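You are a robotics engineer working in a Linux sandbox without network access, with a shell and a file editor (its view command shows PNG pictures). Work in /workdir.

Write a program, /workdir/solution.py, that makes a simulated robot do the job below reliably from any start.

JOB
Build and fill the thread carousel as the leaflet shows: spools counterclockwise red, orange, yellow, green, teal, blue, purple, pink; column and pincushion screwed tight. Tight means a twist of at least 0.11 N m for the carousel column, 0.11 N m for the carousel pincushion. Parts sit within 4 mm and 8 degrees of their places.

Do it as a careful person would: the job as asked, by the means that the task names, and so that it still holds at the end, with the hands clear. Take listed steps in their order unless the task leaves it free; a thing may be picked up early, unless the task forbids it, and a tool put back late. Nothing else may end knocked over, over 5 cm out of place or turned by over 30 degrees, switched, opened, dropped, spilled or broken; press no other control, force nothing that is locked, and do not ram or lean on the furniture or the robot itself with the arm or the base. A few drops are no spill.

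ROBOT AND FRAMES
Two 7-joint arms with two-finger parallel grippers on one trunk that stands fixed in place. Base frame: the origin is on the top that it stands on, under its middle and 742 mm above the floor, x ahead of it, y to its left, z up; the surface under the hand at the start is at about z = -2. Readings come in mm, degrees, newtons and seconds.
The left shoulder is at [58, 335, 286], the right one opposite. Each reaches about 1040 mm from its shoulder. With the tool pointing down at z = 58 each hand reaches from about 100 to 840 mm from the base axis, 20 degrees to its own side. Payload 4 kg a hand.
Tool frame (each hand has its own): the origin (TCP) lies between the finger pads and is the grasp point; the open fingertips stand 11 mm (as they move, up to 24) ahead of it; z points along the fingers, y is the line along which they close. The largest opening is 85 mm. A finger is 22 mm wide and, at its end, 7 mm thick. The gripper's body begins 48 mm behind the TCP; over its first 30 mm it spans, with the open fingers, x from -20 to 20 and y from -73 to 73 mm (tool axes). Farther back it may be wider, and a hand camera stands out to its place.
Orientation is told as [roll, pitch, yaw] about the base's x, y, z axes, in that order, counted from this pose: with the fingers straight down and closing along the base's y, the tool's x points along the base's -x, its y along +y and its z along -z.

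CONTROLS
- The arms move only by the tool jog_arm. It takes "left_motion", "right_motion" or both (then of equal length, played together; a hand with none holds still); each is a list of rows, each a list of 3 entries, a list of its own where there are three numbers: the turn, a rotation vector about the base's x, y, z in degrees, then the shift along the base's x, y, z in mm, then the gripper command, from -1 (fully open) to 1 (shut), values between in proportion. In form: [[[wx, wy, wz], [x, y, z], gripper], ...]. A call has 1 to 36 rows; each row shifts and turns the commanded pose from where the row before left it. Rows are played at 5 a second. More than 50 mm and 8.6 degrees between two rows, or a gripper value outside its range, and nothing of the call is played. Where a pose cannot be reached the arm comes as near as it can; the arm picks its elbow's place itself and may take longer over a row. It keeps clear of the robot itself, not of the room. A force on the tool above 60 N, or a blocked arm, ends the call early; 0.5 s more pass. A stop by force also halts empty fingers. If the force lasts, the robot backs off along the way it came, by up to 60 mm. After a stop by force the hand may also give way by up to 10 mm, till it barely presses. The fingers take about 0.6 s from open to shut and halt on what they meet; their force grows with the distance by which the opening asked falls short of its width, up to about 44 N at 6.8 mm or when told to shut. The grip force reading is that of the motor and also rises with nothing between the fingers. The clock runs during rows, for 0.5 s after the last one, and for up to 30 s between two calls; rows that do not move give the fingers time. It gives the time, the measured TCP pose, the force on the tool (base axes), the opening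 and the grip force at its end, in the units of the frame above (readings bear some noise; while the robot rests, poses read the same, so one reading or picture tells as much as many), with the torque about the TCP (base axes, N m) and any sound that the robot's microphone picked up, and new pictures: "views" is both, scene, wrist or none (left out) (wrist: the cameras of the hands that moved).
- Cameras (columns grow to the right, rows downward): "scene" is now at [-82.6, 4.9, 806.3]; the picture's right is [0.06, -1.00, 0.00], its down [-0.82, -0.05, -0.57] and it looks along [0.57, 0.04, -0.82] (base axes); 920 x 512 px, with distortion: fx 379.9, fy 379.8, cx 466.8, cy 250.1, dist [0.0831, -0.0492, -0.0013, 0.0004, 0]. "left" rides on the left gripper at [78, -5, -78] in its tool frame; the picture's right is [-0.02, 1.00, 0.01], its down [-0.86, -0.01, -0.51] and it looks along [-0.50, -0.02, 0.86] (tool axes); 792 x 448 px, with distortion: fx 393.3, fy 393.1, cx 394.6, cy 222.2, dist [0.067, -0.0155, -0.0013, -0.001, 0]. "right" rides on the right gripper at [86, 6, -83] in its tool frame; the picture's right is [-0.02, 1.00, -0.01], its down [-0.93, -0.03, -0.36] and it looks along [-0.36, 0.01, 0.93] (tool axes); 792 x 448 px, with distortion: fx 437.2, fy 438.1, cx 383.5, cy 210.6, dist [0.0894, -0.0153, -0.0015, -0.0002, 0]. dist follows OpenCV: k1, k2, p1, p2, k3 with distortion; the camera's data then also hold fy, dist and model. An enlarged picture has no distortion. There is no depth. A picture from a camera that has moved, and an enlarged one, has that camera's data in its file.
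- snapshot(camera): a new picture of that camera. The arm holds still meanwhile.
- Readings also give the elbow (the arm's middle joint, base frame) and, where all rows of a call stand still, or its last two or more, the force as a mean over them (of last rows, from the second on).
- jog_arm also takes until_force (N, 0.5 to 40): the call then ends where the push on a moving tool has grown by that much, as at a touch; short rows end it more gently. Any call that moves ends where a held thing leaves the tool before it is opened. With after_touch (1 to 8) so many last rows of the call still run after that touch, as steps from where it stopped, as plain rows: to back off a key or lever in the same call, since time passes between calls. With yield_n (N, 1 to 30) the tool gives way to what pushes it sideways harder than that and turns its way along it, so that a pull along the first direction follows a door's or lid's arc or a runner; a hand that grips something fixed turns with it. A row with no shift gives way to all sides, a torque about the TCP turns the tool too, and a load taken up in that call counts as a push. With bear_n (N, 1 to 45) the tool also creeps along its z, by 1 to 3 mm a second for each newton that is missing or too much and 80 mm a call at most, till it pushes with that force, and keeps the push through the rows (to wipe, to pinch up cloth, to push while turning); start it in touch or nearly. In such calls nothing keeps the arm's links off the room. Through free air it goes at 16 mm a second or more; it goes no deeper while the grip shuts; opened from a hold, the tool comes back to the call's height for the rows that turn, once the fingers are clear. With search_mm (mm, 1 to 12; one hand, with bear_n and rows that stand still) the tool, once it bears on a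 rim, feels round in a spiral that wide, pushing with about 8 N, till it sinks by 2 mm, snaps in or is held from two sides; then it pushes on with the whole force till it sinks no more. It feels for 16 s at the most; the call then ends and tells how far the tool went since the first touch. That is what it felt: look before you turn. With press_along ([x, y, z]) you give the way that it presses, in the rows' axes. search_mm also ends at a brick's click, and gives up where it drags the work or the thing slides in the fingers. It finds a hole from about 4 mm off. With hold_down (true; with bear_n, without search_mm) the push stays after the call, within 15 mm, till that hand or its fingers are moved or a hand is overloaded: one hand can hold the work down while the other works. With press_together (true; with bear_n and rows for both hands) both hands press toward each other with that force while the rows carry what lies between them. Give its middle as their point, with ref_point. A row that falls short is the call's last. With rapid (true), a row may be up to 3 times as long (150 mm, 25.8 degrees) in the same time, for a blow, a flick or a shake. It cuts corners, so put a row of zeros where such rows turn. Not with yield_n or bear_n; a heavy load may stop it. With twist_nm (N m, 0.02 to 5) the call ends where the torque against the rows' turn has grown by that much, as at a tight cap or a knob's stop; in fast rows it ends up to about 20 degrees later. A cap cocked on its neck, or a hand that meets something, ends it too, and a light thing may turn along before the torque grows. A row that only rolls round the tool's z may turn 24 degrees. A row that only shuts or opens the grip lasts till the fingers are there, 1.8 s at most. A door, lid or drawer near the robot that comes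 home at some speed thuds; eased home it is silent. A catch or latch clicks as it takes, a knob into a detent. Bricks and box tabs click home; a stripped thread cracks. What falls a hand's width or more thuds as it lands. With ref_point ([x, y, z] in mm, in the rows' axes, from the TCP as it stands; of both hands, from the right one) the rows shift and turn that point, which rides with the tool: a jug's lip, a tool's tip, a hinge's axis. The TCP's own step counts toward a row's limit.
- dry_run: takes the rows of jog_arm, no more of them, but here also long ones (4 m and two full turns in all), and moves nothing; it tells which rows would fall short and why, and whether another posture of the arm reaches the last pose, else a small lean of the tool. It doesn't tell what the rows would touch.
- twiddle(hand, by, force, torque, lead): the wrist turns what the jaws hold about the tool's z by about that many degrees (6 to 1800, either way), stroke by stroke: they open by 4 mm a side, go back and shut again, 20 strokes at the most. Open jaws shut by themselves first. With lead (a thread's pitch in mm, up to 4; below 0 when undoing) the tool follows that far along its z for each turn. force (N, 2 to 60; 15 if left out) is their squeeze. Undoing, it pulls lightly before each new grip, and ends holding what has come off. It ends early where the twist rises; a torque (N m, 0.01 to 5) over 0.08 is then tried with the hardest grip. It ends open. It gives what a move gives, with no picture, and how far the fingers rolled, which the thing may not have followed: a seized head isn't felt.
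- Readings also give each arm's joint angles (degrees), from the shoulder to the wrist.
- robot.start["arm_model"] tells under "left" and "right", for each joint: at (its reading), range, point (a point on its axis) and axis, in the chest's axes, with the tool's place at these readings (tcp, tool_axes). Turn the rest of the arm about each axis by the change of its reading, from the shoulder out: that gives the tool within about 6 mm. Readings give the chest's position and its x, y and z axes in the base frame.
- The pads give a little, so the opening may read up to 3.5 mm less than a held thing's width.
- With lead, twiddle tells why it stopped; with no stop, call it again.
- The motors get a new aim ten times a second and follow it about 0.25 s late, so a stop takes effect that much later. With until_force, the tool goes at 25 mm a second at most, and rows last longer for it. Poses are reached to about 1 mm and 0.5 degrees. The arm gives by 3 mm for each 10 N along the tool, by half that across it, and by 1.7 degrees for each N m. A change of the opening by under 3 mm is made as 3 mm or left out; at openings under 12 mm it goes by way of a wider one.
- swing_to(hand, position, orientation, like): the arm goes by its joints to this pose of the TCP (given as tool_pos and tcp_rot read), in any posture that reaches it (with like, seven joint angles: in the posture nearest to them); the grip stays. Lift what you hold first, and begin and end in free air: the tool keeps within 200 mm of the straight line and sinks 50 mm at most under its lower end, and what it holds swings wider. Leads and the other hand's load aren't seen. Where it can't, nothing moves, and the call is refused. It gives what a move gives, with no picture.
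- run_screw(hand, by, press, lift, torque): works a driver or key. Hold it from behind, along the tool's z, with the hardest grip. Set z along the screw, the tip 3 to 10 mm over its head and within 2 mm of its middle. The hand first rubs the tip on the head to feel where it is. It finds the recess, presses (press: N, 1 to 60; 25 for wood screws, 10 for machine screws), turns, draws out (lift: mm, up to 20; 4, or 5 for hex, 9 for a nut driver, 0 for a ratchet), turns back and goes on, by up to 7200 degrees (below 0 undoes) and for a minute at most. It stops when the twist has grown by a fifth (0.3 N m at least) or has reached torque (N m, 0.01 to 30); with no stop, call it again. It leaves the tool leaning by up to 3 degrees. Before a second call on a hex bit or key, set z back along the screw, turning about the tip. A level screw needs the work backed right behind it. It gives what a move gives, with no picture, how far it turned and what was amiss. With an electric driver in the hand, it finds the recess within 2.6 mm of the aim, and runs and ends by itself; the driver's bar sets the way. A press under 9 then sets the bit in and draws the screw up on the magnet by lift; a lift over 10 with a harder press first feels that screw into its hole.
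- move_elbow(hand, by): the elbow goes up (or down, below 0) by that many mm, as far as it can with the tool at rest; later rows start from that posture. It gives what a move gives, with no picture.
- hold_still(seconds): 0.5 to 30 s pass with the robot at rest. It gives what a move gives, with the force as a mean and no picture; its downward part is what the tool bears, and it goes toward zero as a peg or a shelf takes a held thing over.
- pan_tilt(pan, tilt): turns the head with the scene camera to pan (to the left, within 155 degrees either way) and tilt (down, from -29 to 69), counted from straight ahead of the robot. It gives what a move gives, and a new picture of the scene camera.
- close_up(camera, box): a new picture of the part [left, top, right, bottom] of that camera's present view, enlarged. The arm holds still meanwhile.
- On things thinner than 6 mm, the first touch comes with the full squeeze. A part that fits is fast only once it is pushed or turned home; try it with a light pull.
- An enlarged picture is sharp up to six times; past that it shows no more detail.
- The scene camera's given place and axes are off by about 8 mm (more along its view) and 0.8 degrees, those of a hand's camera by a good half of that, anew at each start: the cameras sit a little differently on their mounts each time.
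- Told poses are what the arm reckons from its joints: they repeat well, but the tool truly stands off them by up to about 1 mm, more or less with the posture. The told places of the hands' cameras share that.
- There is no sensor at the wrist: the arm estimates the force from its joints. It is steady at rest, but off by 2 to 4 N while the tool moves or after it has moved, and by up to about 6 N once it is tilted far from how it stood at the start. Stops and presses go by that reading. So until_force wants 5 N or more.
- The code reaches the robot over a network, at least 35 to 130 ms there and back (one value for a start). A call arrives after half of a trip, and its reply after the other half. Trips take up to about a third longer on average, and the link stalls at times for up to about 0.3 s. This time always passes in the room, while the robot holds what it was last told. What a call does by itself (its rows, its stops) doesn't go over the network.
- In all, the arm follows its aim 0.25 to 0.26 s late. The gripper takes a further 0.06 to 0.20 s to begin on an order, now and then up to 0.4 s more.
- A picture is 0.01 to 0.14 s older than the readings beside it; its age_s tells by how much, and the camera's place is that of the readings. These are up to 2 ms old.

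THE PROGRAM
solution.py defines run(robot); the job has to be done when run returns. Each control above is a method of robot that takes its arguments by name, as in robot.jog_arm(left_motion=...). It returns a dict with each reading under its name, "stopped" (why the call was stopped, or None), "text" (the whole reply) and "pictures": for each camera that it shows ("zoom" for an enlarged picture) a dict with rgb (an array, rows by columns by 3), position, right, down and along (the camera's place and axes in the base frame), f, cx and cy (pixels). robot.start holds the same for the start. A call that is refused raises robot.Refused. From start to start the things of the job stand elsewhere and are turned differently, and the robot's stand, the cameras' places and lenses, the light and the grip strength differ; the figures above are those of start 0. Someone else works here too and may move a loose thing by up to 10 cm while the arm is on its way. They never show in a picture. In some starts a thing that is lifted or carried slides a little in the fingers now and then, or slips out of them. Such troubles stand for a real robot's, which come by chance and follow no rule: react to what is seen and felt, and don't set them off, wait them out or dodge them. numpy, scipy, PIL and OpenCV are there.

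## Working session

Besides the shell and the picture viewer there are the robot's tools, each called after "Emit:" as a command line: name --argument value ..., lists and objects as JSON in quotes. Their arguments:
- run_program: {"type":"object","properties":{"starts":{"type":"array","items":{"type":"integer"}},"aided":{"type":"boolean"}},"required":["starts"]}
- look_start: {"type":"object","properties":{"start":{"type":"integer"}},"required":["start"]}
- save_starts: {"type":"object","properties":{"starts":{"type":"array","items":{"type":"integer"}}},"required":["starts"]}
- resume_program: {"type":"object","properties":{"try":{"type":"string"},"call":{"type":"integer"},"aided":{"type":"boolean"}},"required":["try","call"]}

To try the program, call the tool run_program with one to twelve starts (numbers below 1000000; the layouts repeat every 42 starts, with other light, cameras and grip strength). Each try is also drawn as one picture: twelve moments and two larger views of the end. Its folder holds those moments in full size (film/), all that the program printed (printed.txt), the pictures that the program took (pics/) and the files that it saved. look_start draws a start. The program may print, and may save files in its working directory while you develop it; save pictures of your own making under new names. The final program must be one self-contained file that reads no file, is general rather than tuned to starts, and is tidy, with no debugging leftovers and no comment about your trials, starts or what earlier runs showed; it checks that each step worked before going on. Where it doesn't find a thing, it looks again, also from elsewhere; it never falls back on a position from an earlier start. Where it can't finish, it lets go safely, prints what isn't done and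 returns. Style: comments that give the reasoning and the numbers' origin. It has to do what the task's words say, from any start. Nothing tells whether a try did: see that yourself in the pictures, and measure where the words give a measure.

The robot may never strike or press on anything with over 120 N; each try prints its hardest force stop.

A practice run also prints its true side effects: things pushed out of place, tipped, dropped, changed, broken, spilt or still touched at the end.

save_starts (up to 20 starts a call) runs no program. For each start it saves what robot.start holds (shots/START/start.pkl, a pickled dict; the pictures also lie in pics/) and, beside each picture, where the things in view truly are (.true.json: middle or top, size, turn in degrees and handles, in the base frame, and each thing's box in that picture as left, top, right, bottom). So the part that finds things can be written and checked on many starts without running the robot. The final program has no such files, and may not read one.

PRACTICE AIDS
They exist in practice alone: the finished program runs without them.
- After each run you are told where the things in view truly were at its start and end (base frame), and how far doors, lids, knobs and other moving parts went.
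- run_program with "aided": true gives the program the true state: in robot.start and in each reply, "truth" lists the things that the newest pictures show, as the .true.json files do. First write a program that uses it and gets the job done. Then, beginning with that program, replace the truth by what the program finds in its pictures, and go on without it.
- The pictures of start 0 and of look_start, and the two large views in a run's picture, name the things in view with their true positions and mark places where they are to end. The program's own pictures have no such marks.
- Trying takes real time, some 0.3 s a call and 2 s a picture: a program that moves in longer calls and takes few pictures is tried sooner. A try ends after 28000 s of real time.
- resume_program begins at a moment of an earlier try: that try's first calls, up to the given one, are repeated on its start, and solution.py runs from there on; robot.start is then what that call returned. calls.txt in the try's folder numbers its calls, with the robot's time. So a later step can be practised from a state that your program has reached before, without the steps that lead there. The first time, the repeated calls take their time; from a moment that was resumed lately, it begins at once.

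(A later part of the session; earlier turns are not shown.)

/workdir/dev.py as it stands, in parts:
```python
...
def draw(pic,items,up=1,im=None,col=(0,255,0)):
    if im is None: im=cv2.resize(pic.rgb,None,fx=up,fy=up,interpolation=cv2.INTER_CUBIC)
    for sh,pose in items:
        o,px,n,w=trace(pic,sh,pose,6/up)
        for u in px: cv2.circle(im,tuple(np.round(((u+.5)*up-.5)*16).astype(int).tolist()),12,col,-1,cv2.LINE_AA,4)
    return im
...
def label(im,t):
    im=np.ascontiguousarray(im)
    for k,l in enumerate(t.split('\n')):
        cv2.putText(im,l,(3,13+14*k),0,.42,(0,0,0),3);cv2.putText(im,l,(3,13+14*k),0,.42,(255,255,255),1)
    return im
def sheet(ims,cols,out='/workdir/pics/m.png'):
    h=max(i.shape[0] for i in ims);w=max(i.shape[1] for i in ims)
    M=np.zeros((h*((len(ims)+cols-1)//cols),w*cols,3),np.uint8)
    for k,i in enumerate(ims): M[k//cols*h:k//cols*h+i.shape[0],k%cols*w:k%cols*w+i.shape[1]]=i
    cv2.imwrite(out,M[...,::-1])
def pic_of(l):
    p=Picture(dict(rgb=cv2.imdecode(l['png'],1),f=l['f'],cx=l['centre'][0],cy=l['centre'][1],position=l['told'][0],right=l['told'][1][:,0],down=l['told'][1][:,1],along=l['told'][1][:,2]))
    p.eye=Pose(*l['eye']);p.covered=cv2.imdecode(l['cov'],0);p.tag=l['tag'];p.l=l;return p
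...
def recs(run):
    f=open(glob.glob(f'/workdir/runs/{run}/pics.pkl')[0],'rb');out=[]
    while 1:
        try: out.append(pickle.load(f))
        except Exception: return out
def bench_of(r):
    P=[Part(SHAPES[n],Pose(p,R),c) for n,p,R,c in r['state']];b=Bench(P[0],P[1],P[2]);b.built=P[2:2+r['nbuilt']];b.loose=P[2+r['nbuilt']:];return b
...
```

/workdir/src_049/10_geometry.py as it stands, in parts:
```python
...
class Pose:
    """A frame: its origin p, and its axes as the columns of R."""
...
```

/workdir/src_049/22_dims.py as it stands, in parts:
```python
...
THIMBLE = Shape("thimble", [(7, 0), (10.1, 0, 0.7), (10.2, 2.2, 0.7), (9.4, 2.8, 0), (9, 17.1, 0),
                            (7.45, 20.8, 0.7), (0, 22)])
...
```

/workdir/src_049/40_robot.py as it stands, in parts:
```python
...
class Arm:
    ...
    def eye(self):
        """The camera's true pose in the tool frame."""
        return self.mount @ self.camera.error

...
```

```bash
cd /workdir && cat src/70_job.py
```

```text
# ---------------------------------------------------------------- the job

# The leaflet's steps: the part, its colour, the part that it goes on, and where its foot sits on that.
STEPS = ([(RING, None, BASE, UP * 20), (LARGE, None, BASE, UP * 32)]
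         + [(SPOOL, colour, LARGE, level(45 * i) * 68 + UP * 8) for i, colour in enumerate(COLOURS)]
         + [(COLUMN, None, BASE, UP * 63), (SMALL, None, COLUMN, UP * 50)]
         + [(BOBBIN, None, SMALL, level(b) * 44 + UP * 8) for b in (0, 120, 240)]
         + [(THIMBLE, None, SMALL, level(b) * 44 + UP * 8) for b in (60, 180, 300)]
         + [(COLLAR, None, COLUMN, UP * 78), (CUSHION, None, COLUMN, UP * 94)])
# How far over its seat a part's foot meets the tip of its pin.
ENTRY = {RING: 55, LARGE: 43, SPOOL: 32, COLUMN: 12, SMALL: 56, BOBBIN: 17, THIMBLE: 16, COLLAR: 28, CUSHION: 12}
SCREWED = (COLUMN, CUSHION)
THREAD = 5.5  # mm of a stud's 12 that hold; the rest is a plain lead-in


class Worker:
    """Moves the arms over the bench, and keeps what is known of it up to date."""

    def __init__(self, robot):
        self.robot = robot
        self.arms = [Arm(robot, "left"), Arm(robot, "right")]
        self.head = Camera(robot, "scene")
        self.pans = itertools.cycle((0, 25, -25, 0, 50, -50))
        self.bench = None
        self.active = None
        self.ready = False

    def travel(self, arm, target):
        """One arm works at a time; the other waits beside the mat, out of the head's view."""
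        if self.active is not arm:
            self.park()
            self.active = arm
        arm.move(*plan_route(arm, target, self.bench))

    def park(self):
        if arm := self.active:
            load = arm.load
            # Before the bench is known the hands keep to their home's height at least, which is over the easel.
            risen = arm.aim.shifted(UP * max(arm.home.p[2] - arm.aim.p[2], 0))
            try:
                arm.go_home(*plan_route(arm, arm.home, self.bench) if self.bench else [risen])
            except Trouble:
                log("PARK", arm.joints, level=0) #DEV
                if load is not arm.load:
                    raise
                # A swing sinks 50 mm at most, so from over the easel it meets nothing.
                arm.loosen()
                arm.go(arm.aim.shifted(UP * (EASEL_HEIGHT + 130 - arm.aim.p[2])))
                arm.unwind()
            self.active = None

    def arm_for(self, point):
        """The nearer arm, unless only the other one gets over the point with ease."""
        def merit(arm):
            over = Pose(point + UP * 60, attitude(bearing(point - arm.shoulder) + 180))
            return min(arm.ease(over), 0.5), -norm(point - arm.shoulder)
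        return max(self.arms, key=merit)

    def look(self, arm, points, distance, twist=0.0, sideways=0.0, past=()):
        tool = plan_view(arm, self.bench, points.mean(0), distance, twist, sideways, past)
        if not tool:
            raise Trouble(f"the {arm.side} hand cannot look at {points.mean(0).round()}")
        self.travel(arm, tool)
        arm.raise_elbow()
        return arm.shoot(points)

    def set_bench(self, mat, easel, base):
        self.bench = Bench(mat, easel, base)
        for arm in self.arms:
            arm.hurdles = np.vstack([POSTS[0], easel.skin[easel.skin[:, 2] > EASEL_HEIGHT - 50][::6]])

    def find_bench(self):
        """Finds base, mat and easel with the head alone, turning it further each time that this is tried.
        Gives its picture of them."""
        pan = next(self.pans)
        self.head.told = camera_pose(self.robot.pan_tilt(pan=pan, tilt=55)["pictures"]["scene"])
        base = find_large(self.head.shoot(ball(level(pan) * 450, 480) * [1, 1, 0]), BASE, MAT_THICKNESS)
        if base.score < 0.4:
            raise Trouble("the base is not in view")
        base = Part(BASE, Pose(base.pose.p))
        wide = self.head.shoot(ball(base.pose.p, 520) * [1, 1, 0])
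        self.set_bench(*find_furniture(wide, base.pose), base)
        return wide

    def get_ready(self):
        """Finds the work place, and works out how the three cameras truly sit."""
        for arm in self.arms:
            # From near the end of its twist, a wrist might set out the wrong way round.
            arm.roll(-arm.wound / 3)
            self.active = arm
            self.park()
            log(arm.side, arm.joints) #DEV
        wide = self.find_bench()
        base = self.bench.built[0]
        discs = [Part(shape, find_large(wide, shape, base.pose.p[2]).pose) for shape in (LARGE, SMALL)]
        closer = [self.head.shoot(ball(part.middle, part.shape.reach + 15)) for part in [base] + discs]
        seen = [(picture, relocate([picture], part, 8, 20)) for picture, part in zip(closer, [base] + discs)]
        sightings, furniture = [], [self.bench.mat, self.bench.easel]
        for arm in self.arms:
            before = base.pose
            self.calibrate_hand(arm, base)
            for part in discs + furniture:
                part.pose = part.pose.shifted(base.pose.p - before.p)
            for disc, sighting in zip(discs, seen[1:]):
                if self.arm_for(disc.middle) is arm and sighting[1].score > 0.35:
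                    fit = relocate([self.look(arm, ball(disc.middle, disc.shape.reach + 25), 280)], disc, 25, 8)
                    log(disc, fit.score, sighting[1].score, fit.pose.p) #DEV
                    if fit.score > 0.35:
                        sightings.append((*sighting, fit.pose))
        # The head's camera is set right by the large parts, where the hands have seen them.
        self.head.error = calibrate([(*seen[0], base.pose)] + sightings, Pose(), 0.01)[0]
        log("head", self.head.error.p) #DEV
        wide.eye = wide.told @ self.head.error
        self.set_bench(*(find_flat(wide, part.shape, [part.pose.spun(yaw) for yaw in range(-2, 3)])
                         for part in furniture), base)
        self.ready = True

    def calibrate_hand(self, arm, base):
        """The base, seen from six sides, gives both its own place and the camera's error."""
        views = [(-90, 250, 0), (-30, 230, -0.45), (0, 320, 0), (0, 230, 0), (30, 230, 0.45), (90, 250, 0)]
        for _ in range(3):
            pictures = [self.look(arm, ball(base.pose.out(UP * 25), 95), distance, twist, sideways)
                        for twist, distance, sideways in views]
            fits = [relocate([picture], base, 35, 25) for picture in pictures]
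            error, place = arm.camera.error, base.pose
            for _ in range(2):
                good = [(picture, fit, place) for picture, fit in zip(pictures, fits) if fit.score > 0.4]
                if len(good) < 5:
                    break
                error, shift, miss = calibrate(good, error, 50.0)
                place = place.shifted(shift)
                fits = [refine([picture], BASE, place, 1.0, 0.3, 0.5) for picture in pictures]
            else:
                log(arm.side, error.p, place.p, miss) #DEV
                if miss < 0.4:
                    arm.camera.error, base.pose = error, place
                    return
            fit = relocate([self.look(arm, ball(base.middle, 200), 380)], base, 120, 10)
            base.pose = Pose(fit.pose.p) if fit.score > 0.4 else base.pose
        raise Trouble(f"the {arm.side} camera's views of the base do not agree")

    @property
    def todo(self):
        """The indices of the steps whose parts are not on the carousel."""
        done = [part.step for part in self.bench.built] if self.bench else []
        return [index for index in range(len(STEPS)) if index not in done]

    @property
    def deck(self):
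        """The topmost large part of the carousel. It shows best where the axis and the pins are."""
        return [part for part in self.bench.built if part.shape.radius > 30][-1]

    def on_deck(self):
        """The deck, all that stands on it, and the round parts on its axis."""
        deck = self.deck
        return [part for part in self.bench.built if part is deck or not part.shape.period and (
            deck.pose.into(part.pose.p)[2] > 0 or norm(deck.pose.into(part.pose.p)[:2]) < 10)]

    def seat(self, index):
        """The pose in which this step's part belongs."""
        _, _, host, offset = STEPS[index]
        return next(part for part in self.bench.built if part.shape is host).pose @ Pose(offset)

    def sight(self, pictures, span=10, maybe_hidden=False):
        """Finds the carousel anew: it may have been shifted, and its turntables spin."""
        bench, deck = self.bench, self.deck
        # The deck is fitted as one body with all that stands on it and with the spindle.
        whole = self.on_deck()
        shape = deck.shape.carrying([(part.shape, deck.pose.into(part.pose.p)) for part in whole if part is not deck])
        priors = dict(others=bench.besides(*whole), tilt=0.7, height=1.0)
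        before = Pose(deck.pose.p + UP * (bench.mat.pose.p[2] - bench.built[0].pose.p[2]),
                      turn(UP * bearing(deck.pose.R[:, 0])))
        fit = locate(pictures, shape, [before], span, 1.0, **priors)
        if shape.period and fit.pin_score < 0.3:
            log(f"   pins {fit.pin_score:.2f}", level=2) #DEV
            yaws = np.arange(-shape.period / 2, shape.period / 2, 1.5)
            spun = locate(pictures, shape, [fit.pose.spun(yaw) for yaw in yaws], 2, 1.0, **priors)
            if spun.pin_score > max(0.2, 1.4 * fit.pin_score):
                fit = spun
                fit.pose = self.count_pins(pictures, spun.pose, whole, priors["others"])
        log(f"   sight {deck} {fit.score:.2f} pins {fit.pin_score:.2f} shift {fit.pose.p - deck.pose.p} spin {wrap(bearing(fit.pose.R[:, 0]) - bearing(deck.pose.R[:, 0])):.1f} tilt {fit.pose.tilt:.1f}", level=2) #DEV
        keep_all("sight", pictures, bench, fit=(deck.shape.name, fit.pose.p, fit.pose.R)) #DEV
        if fit.score < 0.28:
            if maybe_hidden:
                return
            raise Trouble("the carousel is not where it was")
        shift, motion = fit.pose.p - deck.pose.p, fit.pose @ deck.pose.inverse()
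        for part in bench.built:
            part.pose = motion @ part.pose if part in whole else part.pose.shifted(shift)

    def count_pins(self, pictures, pose, whole, others):
        """A turntable that spun may have gone on by whole pins: the least such turn with fewest loads amiss."""
        def amiss(pose):
            fits = [refine(pictures, part.shape, pose @ self.deck.pose.inverse() @ part.pose, 1.0, 1.0, 0.5, others)
                    for part in whole]
            return sum(fit.length > 60 and fit.score < 0.25 for fit in fits)
        yaws = sorted(wrap(np.arange(0, 360, self.deck.shape.period)), key=abs)
        return min(map(pose.spun, yaws), key=amiss)

    def survey(self):
        """Finds all loose parts, in the head's pictures and in those of a hand from the other side."""
        bench = self.bench
        wanted = [STEPS[index][0] for index in self.todo]
        discs, rest = [shape for shape in wanted if shape.period], [shape for shape in wanted if not shape.period]
        bench.loose = None
        self.park()
        pictures = [self.head.shoot(cell) for cell in bench.cells()]
        wide = self.head.shoot(np.vstack(bench.cells()))
        for twist, faintest in ((0, 0.4), (70, 0.3), (-70, 0.1)):
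            for cell in bench.cells():
                arm = self.arm_for(cell.mean(0))
                if arm.opening < WIDEST - 5:
                    arm.jaws(WIDEST)
                # At first the picture's long side runs along the mat.
                along = wrap(-2 * bearing((cell.mean(0) - arm.shoulder) @ bench.mat.pose.R)) / 2
                pictures.append(self.look(arm, cell, 310, along + twist))
            check_mat(pictures[len(bench.cells()):], bench)
            # What has fallen may lie on the carousel or under its rim.
            around = ball(self.deck.pose.p * [1, 1, 0.6], 125)
            pictures += [self.look(self.arm_for(around[0]), around, 290, twist / 2 + side, sideways)
                         for side, sideways in ((-90, -0.2), (90, 0.2))]
            self.sight(pictures[-2:], maybe_hidden=True)
            found = list(find_turntables(wide, pictures, discs, bench.mat.pose.p[2]))
            found += find_parts(pictures, rest, bench, bench.built + found, faintest)
            if len(found) == len(wanted):
                break
        else:
            # Perhaps it was a close look that erred.
            bench.missed.clear()
        bench.loose = found
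        for part in found:
            bench.orient(part)
        name_colours(pictures, bench)
        log("survey", len(found), "/", len(wanted), len(pictures), "; ".join(f"{p} {p.middle.round()} t{p.pose.tilt:.0f} e{evidence(p.fit):.1f}" for p in found if hasattr(p, 'fit') and (p.pose.tilt > 3 or evidence(p.fit) < .8 or bench.raised(p))), "margin", min([(round(p.margin), p.colour) for p in found if p.colour], default=0)) #DEV
        keep_all("survey", [wide] + pictures, bench) #DEV
```

```bash
cd /workdir && grep -E 'TROUBLE|survey|inspect thimble|pick thimble' runs/049_start2002/log.txt | cut -c1-220 | tail -40
```

```text
[71 175s] survey 20 / 20 14 bearing ring [ 802. -186.   10.] t26 e1.8; purple spool [460. 287.  12.] t98 e1.2; thimble [195.  70.   8.] t88 e1.0 margin (7, 'blue')
[461 973s] inspect thimble 0.52 moved [-0.4 -0.3  0. ] tilt 0
[464 976s] pick thimble right cost 0.0 open 33 score 0.53 moved [0.3 0.2 0.2]
[480 1000s] inspect thimble 0.44 moved [-2.7 -0.5  0.1] tilt 0
[480 1000s] TROUBLE the thimble is not where it was
[554 1242s] survey 4 / 4 30 thimble [195.  71.   8.] t83 e1.0; thimble [805. -72.  12.] t52 e0.2 margin 0
[558 1280s] inspect thimble 0.53 moved [-0.1 -0.9 -0.4] tilt 90
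[561 1287s] pick thimble right cost 30.9 open 33 score 0.40 moved [-0.3 -0.4  0. ]
[574 1318s] inspect thimble 0.55 moved [ 4.9  1.5 -2.8] tilt 89
[577 1327s] pick thimble left cost 20.2 open 33 score 0.62 moved [-0.1  0.3  0. ]
[589 1362s] inspect thimble 0.59 moved [ 0.6 -0.2 -2. ] tilt 1
[592 1366s] pick thimble left cost 0.0 open 33 score 0.61 moved [ 0.3  0.1 -0. ]
[611 1402s] inspect thimble 0.05 moved [-8.2  8.3 -0.1] tilt 47
[611 1402s] TROUBLE the thimble is not where it was
[687 1643s] survey 3 / 3 30 thimble [ 694. -404.   12.] t53 e0.2 margin 0
[691 1683s] inspect thimble 0.09 moved [10.4 -5.2 -3.6] tilt 0
[691 1683s] TROUBLE the thimble is not where it was
[763 1915s] survey 3 / 3 30 thimble [ 655. -412.    8.] t65 e0.4 margin 0
[767 1955s] inspect thimble 0.12 moved [ 6.6 -0.   0.2] tilt 125
[767 1955s] TROUBLE the thimble is not where it was
[839 2186s] survey 2 / 3 30  margin 0
[839 2186s] TROUBLE no thimble is in view
[869 2276s] survey 3 / 3 14  margin 0
[871 2284s] inspect thimble 0.47 moved [ 0.5 -0.6 -0. ] tilt 0
[874 2288s] pick thimble right cost 0.0 open 33 score 0.56 moved [-0.2  0.2  0.2]
```

```bash
cd /workdir && cat src/55_find.py && cat dev.py && grep -n 'def evidence' -A12 src/*.py
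```

```text
# ---------------------------------------------------------------- finding the parts

def relocate(pictures, part, span, depth, others=()):
    """Finds an upright part again, up to `span` mm aside and `depth` higher or lower."""
    guesses = [part.pose.shifted(UP * z) for z in np.linspace(-depth, depth, 2 * int(depth / 4) + 1) if depth >= 4]
    return locate(pictures, part.shape, guesses or [part.pose], span, others=others, tilt=3.0, height=depth)


def in_view(picture, shape, guesses):
    """A scrap of an outline fits anywhere, so only guesses that show most of the shape are worth trying."""
    return [pose for pose in guesses if picture.shows(picture.project(pose.out(shape.skin))).mean() > 0.7] or guesses


def find_large(wide, shape, z, pictures=(), leans=(0,)):
    """Finds the base or a turntable anywhere within the arms' reach. One disc looks much like another,
    so the three likeliest places are told apart by the pins."""
    turns = [turn(level(b) * lean) for lean in leans for b in range(0, 360 if lean else 1, 30)]
    guesses = [Pose([x, y, z - shape.lowest(R)], R)
               for R in turns for x in range(50, 900, 100) for y in range(-600, 601, 100)]
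    leeway, fits = 3.0 + max(leans) / 3, []
    for disc in candidates([wide], shape, in_view(wide, shape, guesses), 60, best=len(turns) + 11,
                           tilt=leeway, height=leeway):
        if len(fits) < 3 and all(norm(disc.pose.p - fit.pose.p) > shape.radius for fit in fits):
            guesses = [disc.pose.spun(yaw) for yaw in range(0, shape.period or 1, 3)]
            fits.append(locate([wide, *best_views(pictures, disc.pose.p)], shape, guesses, 10,
                               tilt=10.0, height=leeway))
    return max(fits, key=lambda fit: fit.score)


def find_turntables(wide, pictures, shapes, z):
    """Those of the turntables that show, flat on the mat or else leaning on something."""
    for shape in shapes:
        fit = find_large(wide, shape, z, pictures)
        if fit.score < 0.35:
            fit = max(fit, find_large(wide, shape, z, pictures, (14, 28, 42)), key=evidence)
        log(f"   {shape.name} {fit.score:.2f} {fit.pose.p} tilt {fit.pose.tilt:.0f}", level=2) #DEV
        if fit.score > 0.27:
            yield Part(shape, fit.pose)


def find_flat(wide, wire, guesses):
    """Finds the mat or the easel, at the height of the guesses and within 25 mm of one of them."""
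    fit = locate([wide], wire, in_view(wide, wire, guesses), 25, 2.5, 5, tilt=0.01, height=0.01)
    log(wire.name, round(fit.score, 2), fit.pose.p, round(bearing(fit.pose.R[:, 0]))) #DEV
    if fit.score < 0.2:
        raise Trouble(f"the {wire.name} is not in view")
    return Part(wire, fit.pose)


def find_furniture(wide, base):
    """The mat under the base, turned any way, and the easel, which faces one of the mat's long sides."""
    mat = find_flat(wide, MAT, [base.spun(yaw) @ Pose([x, y, 0]) for yaw in np.arange(-90, 90, 1.5)
                                for x in range(-125, 126, 50) for y in range(-125, 126, 50)])
    easel = find_flat(wide, EASEL, [mat.pose.spun(side) @ Pose([x, y, -MAT_THICKNESS]).spun(yaw)
                                    for side in (0, 180) for yaw in range(-30, 31, 2)
                                    for x in range(-310, -150, 45) for y in range(-180, 181, 45)])
    return mat, easel


def check_mat(pictures, bench):
    """From afar, one edge of the mat's border may be taken for the other. Close pictures set that right."""
    shifts = itertools.product((0, MAT_BORDER, -MAT_BORDER), repeat=2)
    fits = [refine(pictures, MAT, bench.mat.pose @ Pose([x, y, 0]), 2.0, 0.01, 0.01, bench.built) for x, y in shifts]
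    bench.mat.pose = max(fits, key=lambda fit: fit.score).pose


def busy_spots(picture, bench, known):
    """Places on the bench, other than on the known parts, where edges run in many directions."""
    shrink, z = 2, bench.mat.pose.p[2] + 8
    field = picture.strokes(shrink, 4 * FAINT).copy()
    pixels = np.dstack(np.meshgrid(*map(np.arange, field.shape[1::-1]))) * shrink
    places = picture.on_level(pixels, z)
    scale = picture.scale(picture.on_level(picture.size / 2, z)) / shrink
    for part in [*known, bench.easel]:
        ahead = part.skin[picture.eye.into(part.skin)[:, 2] > 20]
        if len(ahead):
            hull = cv2.convexHull((picture.project(ahead) / shrink).round().astype(np.int32))
            cv2.fillConvexPoly(field, hull, (0, 0))
            cv2.polylines(field, [hull], True, (0, 0), int(5 * scale) + 1)
    field[bench.off_mat(places) > 130] = 0
    # Along a straight edge the strokes agree; round a small part they cancel.
    busy = cv2.GaussianBlur(norm(field), (0, 0), 8 * scale) - norm(cv2.GaussianBlur(field, (0, 0), 8 * scale))
    peaks = (busy > 0.08) & (busy == cv2.dilate(busy, np.ones((int(20 * scale) | 1,) * 2)))
    peaks &= (np.minimum(pixels, picture.size - pixels) > 12 * scale * shrink).all(2)
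    return [(strength, picture, pixel) for strength, pixel in zip(busy[peaks], pixels[peaks])]


def stances(shape):
    """The ways other than upright in which a part comes to rest: on its side, leaning on something, or on its head."""
    count = int(np.clip(shape.reach / 2, 8, 24))
    lying = [turn(level(b) * 90) for b in np.arange(0, 180 if shape.reversible else 360, 180 / count)]
    tilts = {COLUMN: (50, 70, 110), RING: (15, 30), THIMBLE: (25, 50, 180), CUSHION: (20, 140, 180)}
    step = 10 if shape is COLUMN else 30  # a long part's ends move far with a small turn
    return lying + [turn(level(b) * tilt) for tilt in tilts.get(shape, (25, 50))
                    for b in range(0, 360 if tilt < 180 else 1, step)]


def evidence(fit):
    """How strongly a fit speaks for its shape. Chance puts a good share of any lines on edges,
    the more so the smaller the shape and the fewer the whole views of it.
    On this scale a part in plain view has 1 or more, and chance stays under about 0.5."""
    views = fit.length / fit.shape.line_length + 1e-3
    return (fit.score - 0.15) * np.sqrt(fit.shape.reach) - 0.85 / views


def best_views(pictures, point, others=()):
    """The pictures that show the point past the other parts, one for each camera place."""
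    views = {}
    for picture in sorted(pictures, key=lambda picture: angle(picture.eye.axis, point - picture.eye.p)):
        if len(views) < 3 and picture.sees(ball(point, 12), others).mean() > 0.5:
            views.setdefault(tuple(picture.eye.p.round()), picture)
    return list(views.values())


def settle(picture, pictures, shape, pose, bench, others):
    """Makes a resting pose of one that fits this picture, with the other pictures deciding on
    its depth, and on whether the part is upright after all or the other way round."""
    part = Part(shape, pose)
    views = best_views(pictures, part.middle, bench.built) or [picture]
    stands = [(np.eye(3), 1.0, 1.15)]
    if pose.tilt > 3:
        stands.append((pose.R, 15.0, 1.0))
    if pose.tilt > 60 and not shape.reversible or shape is CUSHION:
        stands.append((pose.R @ DOWN, 15.0, 1.0))
    best, most = Fit(shape, pose), 0.0
    for (R, tilt, odds), floor in itertools.product(stands, bench.levels(part)):
        rest = picture.on_level(picture.project(part.middle), floor - shape.lowest(R) + R[2] @ shape.middle)
        height = 3.0 if bench.raised(part) else 0.2 + tilt / 10
        joint = refine(views, shape, Pose(rest - R @ shape.middle, R), 3.0, tilt, height, others)
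        # The cameras disagree by up to a millimetre, so each picture scores by itself.
        each = [refine([view], shape, joint.pose, 1.0, 1.0, 0.2, others) for view in views]
        length = sum(fit.length for fit in each)
        score = sum(fit.score * fit.length for fit in each) / (length + 1e-9)
        if score * odds > most:
            best, most = Fit(shape, joint.pose, score, length), score * odds
    return best


def identify(picture, pixel, floor, pictures, shapes, bench, others, upright=False):
    """The likeliest of the shapes near this pixel and on about this floor, judged in all pictures."""
    fits = []
    for shape in shapes:
        guesses = []
        for R in [np.eye(3)] + ([] if upright else stances(shape)):
            middle = picture.on_level(pixel, floor - shape.lowest(R) + R[2] @ shape.middle)
            guesses.append(Pose(middle - R @ shape.middle, R))
        for group in filter(None, (guesses[:1], guesses[1:])):
            fits.append(locate([picture], shape, group, 6 + shape.reach, 1.3, 5, others, tilt=15.0, height=2.0))
    likely = [fit for fit in sorted(fits, key=evidence)[-3:] if fit.score > 0.25]
    return max((settle(picture, pictures, fit.shape, fit.pose, bench, others) for fit in likely),
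               key=evidence, default=Fit(fits[0].shape, fits[0].pose))


def floors_at(picture, pixel, bench, shelves):
    """The heights on which something seen at this pixel may lie: the bench's, and those of the `shelves`."""
    floors = {round(bench.floor(picture.on_level(pixel, bench.mat.pose.p[2] + 8)), 1)}
    for part in shelves:
        top = part.pose.out(UP * TOPS[part.shape])
        if norm(picture.on_level(pixel, top[2] + 8) - top) < part.shape.radius + 5:
            floors.add(round(top[2]))
    return [floor for floor in floors if picture.sees(ball(picture.on_level(pixel, floor + 8), 8), shelves).any()]


def find_parts(pictures, wanted, bench, known, faintest=0.4):
    """Finds as many of the wanted shapes as show: first those that plainly stand upright,
    then the rest, and last the faint ones and those that have fallen onto the known parts."""
    wanted, found = list(wanted), []
    for upright, needed, shelves in ((True, 1.0, []), (False, 0.55, []), (False, faintest, known)):
        if not wanted:
            break
        shapes, others, fits = list(dict.fromkeys(wanted)), known + found, []
        shelves = [part for part in shelves if part.shape in TOPS]
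        views = [picture.without(known) for picture in pictures] if shelves else pictures
        spots = [spot for view in views for spot in busy_spots(view, bench, set(others) - set(shelves))]
        for _, view, pixel in sorted(spots, key=lambda spot: -spot[0]):
            if not any(evidence(fit) > 1.0 and covers(view, fit, pixel) for fit in fits):
                fits += [identify(view, pixel, floor, views, shapes, bench, others + [bench.mat], upright)
                         for floor in floors_at(view, pixel, bench, shelves)]
        for fit in sorted(fits, key=evidence, reverse=True):
            part = Part(fit.shape, fit.pose)
            part.fit=fit #DEV
            refuted = [other for other in bench.missed if other.shape is fit.shape]
            # The column's spindle is 8 mm slimmer than the cylinder round it, and a thimble may hang on a peg.
            overlap = 8 if fit.shape is COLUMN or fit.shape is THIMBLE and bench.raised(part) else 2
            if (fit.shape in wanted and evidence(fit) > needed
                    and gap(part, known + found + refuted) > -overlap and not bench.sunk(part)):
                wanted.remove(fit.shape)
                found.append(part)
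        DEBUG and log(upright,needed,len(spots),len(fits),len(found),['%s %.2f %s'%(f.shape.name[:4],evidence(f),f.pose.p.round()) for f in fits if evidence(f)>.3 and gap(Part(f.shape,f.pose), known+found) > -2]) #DEV
    return found


def covers(picture, fit, pixel):
    hull = cv2.convexHull(picture.project(fit.pose.out(fit.shape.skin)).astype(np.float32))
    return cv2.pointPolygonTest(hull, tuple(map(float, pixel)), True) > -3


def colour_at(picture, points, others):
    """The median colour of those of the points that show, or None."""
    u, v = picture.project(points[picture.sees(points, others)]).round().astype(int).T
    return np.median(picture.rgb[v, u], 0) + 1.0 if len(u) > 20 else None


# The shares of red, green and blue in each spool's label and thread, against the grey mat.
COLOURS = {"red": [(55, 22, 23), (67, 17, 16)], "orange": [(46, 33, 21), (62, 27, 11)],
           "yellow": [(39, 37, 24), (50, 39, 11)], "green": [(29, 41, 30), (29, 45, 26)],
           "teal": [(21, 39, 40), (20, 41, 39)], "blue": [(24, 30, 46), (23, 29, 48)],
           "purple": [(34, 24, 42), (36, 22, 42)], "pink": [(35, 31, 34), (45, 27, 28)]}


def tints(pictures, spool, bench):
    """These shares as seen on a spool, averaged over the views; nan for a surface that does not show well."""
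    around = level(np.arange(0, 360, 10))
    label = np.vstack([np.c_[around * r + UP * 44.3, 0 * around + UP] for r in (7.5, 9.5)])
    thread = np.vstack([np.c_[around * 14.6 + UP * z, around] for z in range(10, 35, 3)])
    mat = bench.mat.pose.out([(x, y, 0) for x in range(-130, 131, 10) for y in range(-360, 361, 10)])
    shares = [], []
    for picture in best_views(pictures, spool.middle, bench.built):
        grey = colour_at(picture, mat, [part for part in bench.parts if part.shape.radius > 30])
        for surface, found in zip((label, thread), shares):
            points, normals = spool.pose.out(surface[:, :3]), surface[:, 3:] @ spool.pose.R.T
            facing = (unit(picture.eye.p - points) * normals).sum(1) > 0.2
            colour = colour_at(picture, points[facing], in_line(picture, SPOOL, spool.pose, bench.parts))
            if colour is not None and grey is not None:
                found.append(100 * colour / grey / (colour / grey).sum())
    return np.array([np.mean(found, 0) if found else np.full(3, np.nan) for found in shares])


def name_colours(pictures, bench):
    """Shares out the colours that are not yet on the carousel among the loose spools."""
    spools = [part for part in bench.loose if part.shape is SPOOL]
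    names = [name for name in COLOURS if name not in [part.colour for part in bench.built]]
    cost = np.zeros((len(spools), len(names)))
    for row, spool in zip(cost, spools):
        # What faces up is lit like the mat; what faces sideways takes on the table's colour.
        weights = (1.0, 0.4) if spool.pose.tilt < 45 else (0.0, 1.0)
        row += np.nansum(norm(tints(pictures, spool, bench) - [COLOURS[name] for name in names]) * weights, 1)
    for i, j in zip(*linear_sum_assignment(cost)):
        spools[i].colour = names[j]
        spools[i].margin, spools[i].cost = np.delete(cost[i], j).min(initial=99) - cost[i, j], dict(zip(names, cost[i])) #DEV
import glob,pickle,time,sys
import numpy as np
np.set_printoptions(precision=2,suppress=True,linewidth=170)
for _f in sorted(glob.glob('/workdir/src/[0-8]*.py')):
    exec(compile(open(_f).read(),_f,'exec'))
def draw(pic,items,up=1,im=None,col=(0,255,0)):
    if im is None: im=cv2.resize(pic.rgb,None,fx=up,fy=up,interpolation=cv2.INTER_CUBIC)
    for sh,pose in items:
        o,px,n,w=trace(pic,sh,pose,6/up)
        for u in px: cv2.circle(im,tuple(np.round(((u+.5)*up-.5)*16).astype(int).tolist()),12,col,-1,cv2.LINE_AA,4)
    return im
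def crop(pic,im,sh,pose,size=380,k=1.15):
    up=im.shape[0]/pic.rgb.shape[0]
    m=pose.out(sh.middle);c=(pic.project(m)+.5)*up;r=sh.reach*pic.scale(m)*up*k;s=size/2/r
    if s<.8: im=cv2.GaussianBlur(im,(0,0),.35/s)
    return cv2.warpAffine(im,np.array([[s,0,size/2-c[0]*s],[0,s,size/2-c[1]*s]]),(size,size),flags=cv2.INTER_CUBIC)
def label(im,t):
    im=np.ascontiguousarray(im)
    for k,l in enumerate(t.split('\n')):
        cv2.putText(im,l,(3,13+14*k),0,.42,(0,0,0),3);cv2.putText(im,l,(3,13+14*k),0,.42,(255,255,255),1)
    return im
def sheet(ims,cols,out='/workdir/pics/m.png'):
    h=max(i.shape[0] for i in ims);w=max(i.shape[1] for i in ims)
    M=np.zeros((h*((len(ims)+cols-1)//cols),w*cols,3),np.uint8)
    for k,i in enumerate(ims): M[k//cols*h:k//cols*h+i.shape[0],k%cols*w:k%cols*w+i.shape[1]]=i
    cv2.imwrite(out,M[...,::-1])
def pic_of(l):
    p=Picture(dict(rgb=cv2.imdecode(l['png'],1),f=l['f'],cx=l['centre'][0],cy=l['centre'][1],position=l['told'][0],right=l['told'][1][:,0],down=l['told'][1][:,1],along=l['told'][1][:,2]))
    p.eye=Pose(*l['eye']);p.covered=cv2.imdecode(l['cov'],0);p.tag=l['tag'];p.l=l;return p
def load(f):
    D=pickle.load(open(f,'rb'));D['pics']=[pic_of(l) for l in D['log']];return D
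def loadsv(s):
    D=load(f'/workdir/data/sv{s}.pkl')
    try:
        for p,e in zip(D['pics'],pickle.load(open(f'/workdir/data/eyes{s}.pkl','rb'))):p.eye=Pose(*e)
    except FileNotFoundError: pass
    return D
def views(pics,sh,pose,size=250,k=1.5):
    return [crop(p,draw(p,[(sh,pose)],4),sh,pose,size,k) for p in pics if p.shows(p.project(pose.out(sh.middle)[None])).all()]
SHAPES={s.name:s for s in(BASE,RING,LARGE,SPOOL,COLUMN,SMALL,BOBBIN,THIMBLE,COLLAR,CUSHION,MAT,EASEL)}
def recs(run):
    f=open(glob.glob(f'/workdir/runs/{run}/pics.pkl')[0],'rb');out=[]
    while 1:
        try: out.append(pickle.load(f))
        except Exception: return out
def bench_of(r):
    P=[Part(SHAPES[n],Pose(p,R),c) for n,p,R,c in r['state']];b=Bench(P[0],P[1],P[2]);b.built=P[2:2+r['nbuilt']];b.loose=P[2+r['nbuilt']:];return b
def show(run,ns,cols=2,scale=1.0,over=True):
    ims=[]
    for r in recs(run):
        if r['n'] in ns:
            for l in r['pics']:
                p=pic_of(l)
                items=[(SHAPES[r['fit'][0]],Pose(*r['fit'][1:]))] if 'fit' in r else [(q.shape,q.pose) for q in bench_of(r).parts]
                im=draw(p,items if over else [],1)
                ims.append(label(cv2.resize(im,None,fx=scale,fy=scale,interpolation=cv2.INTER_AREA),f"{r['n']} {r['tag']}"))
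    sheet(ims,cols)
src/55_find.py:100:def evidence(fit):
src/55_find.py-101-    """How strongly a fit speaks for its shape. Chance puts a good share of any lines on edges,
src/55_find.py-102-    the more so the smaller the shape and the fewer the whole views of it.
src/55_find.py-103-    On this scale a part in plain view has 1 or more, and chance stays under about 0.5."""
src/55_find.py-104-    views = fit.length / fit.shape.line_length + 1e-3
src/55_find.py-105-    return (fit.score - 0.15) * np.sqrt(fit.shape.reach) - 0.85 / views
src/55_find.py-106-
src/55_find.py-107-
src/55_find.py-108-def best_views(pictures, point, others=()):
src/55_find.py-109-    """The pictures that show the point past the other parts, one for each camera place."""
src/55_find.py-110-    views = {}
src/55_find.py-111-    for picture in sorted(pictures, key=lambda picture: angle(picture.eye.axis, point - picture.eye.p)):
src/55_find.py-112-        if len(views) < 3 and picture.sees(ball(point, 12), others).mean() > 0.5:
```

```bash
cd /workdir && for d in runs/04[0-9]_start* runs/03[0-9]_start*; do [ -f $d/log.txt ] && grep -B1 -E 'TROUBLE the .* is not where it was' $d/log.txt | grep -E 'inspect' | sed "s|^|$d |" | cut -c1-140; done
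```

```text
runs/042_start166 [385 864s] inspect bobbin 0.09 moved [ -3.3 -13.8  -8.7] tilt 11
runs/049_start2001 [88 210s] inspect large turntable 0.06 moved [-1.3 -7.9  0.1] tilt 1
runs/049_start2002 [480 1000s] inspect thimble 0.44 moved [-2.7 -0.5  0.1] tilt 0
runs/049_start2002 [611 1402s] inspect thimble 0.05 moved [-8.2  8.3 -0.1] tilt 47
runs/049_start2002 [691 1683s] inspect thimble 0.09 moved [10.4 -5.2 -3.6] tilt 0
runs/049_start2002 [767 1955s] inspect thimble 0.12 moved [ 6.6 -0.   0.2] tilt 125
runs/049_start2009 [394 831s] inspect bobbin 0.07 moved [-14.5   7.3  -0.3] tilt 0
runs/031_start25 [150 300s] inspect red spool 0.01 moved [-8.  -0.6 -0.1] tilt 0
runs/032_start112 [106 272s] inspect large turntable 0.04 moved [-5.1  8.8  0. ] tilt 2
runs/034_start28 [107 280s] inspect large turntable 0.03 moved [-7.7  2.   0. ] tilt 4
runs/037_start37 [136 297s] inspect red spool 0.78 moved [30.8 38.4  0.2] tilt 0
runs/037_start37 [231 586s] inspect red spool 0.76 moved [30.5 38.4  0.2] tilt 0
runs/037_start37 [325 872s] inspect red spool 0.78 moved [30.6 38.6  0.1] tilt 0
runs/037_start37 [420 1158s] inspect red spool 0.78 moved [30.8 38.5  0.3] tilt 0
```

```bash
cd /workdir && export OMP_NUM_THREADS=1 OPENBLAS_NUM_THREADS=1 && cat > t90.py <<'E'
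from dev import *
R=recs('049_start2002')
print([(r['n'],r['tag']) for r in R if 470<r['n']<560 or 865<r['n']<876])
ims=[]
for r in R:
    if r['n'] in (480,871) and r['tag'].startswith('inspect'):
        b=bench_of(r)
        print(r['fit'][1], [(str(p),p.pose.p) for p in b.loose])
        for l in r['pics']:
            p=pic_of(l)
            print(p.rgb.shape,p.eye.p)
            ims.append(label(cv2.resize(p.rgb,(700,int(700*p.rgb.shape[0]/p.rgb.shape[1]))),str(r['n'])))
            im=draw(p,[(THIMBLE,Pose(*r['fit'][1:]))]+[(q.shape,q.pose) for q in b.built],1)
            ims.append(cv2.resize(im,(700,int(700*p.rgb.shape[0]/p.rgb.shape[1]))))
sheet(ims,2)
E
timeout 200 python3 t90.py
```

```text
[(478, 'sight'), (478, 'seated'), (480, 'inspect thimble'), (483, 'sight'), (512, 'sight'), (532, 'sight'), (554, 'sight'), (554, 'survey'), (558, 'inspect thimble'), (869, 'sight'), (869, 'survey'), (871, 'inspect thimble'), (874, 'pick thimble')]
[482.73 157.46   7.57] [('pincushion', array([687.05, -61.9 ,   7.61])), ('thimble', array([485.37, 157.95,   7.46])), ('collar', array([550.96, 113.66,   7.49])), ('thimble', array([203.24,  77.14,   7.33]))]
(447, 792, 3) [533.88 213.7  188.61]
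[483.   157.1    7.57] [('pincushion', array([687.  , -62.14,   7.59])), ('thimble', array([482.54, 157.67,   7.59])), ('collar', array([548.79, 113.63,   7.56]))]
(447, 792, 3) [530.66 213.19 188.02]
```

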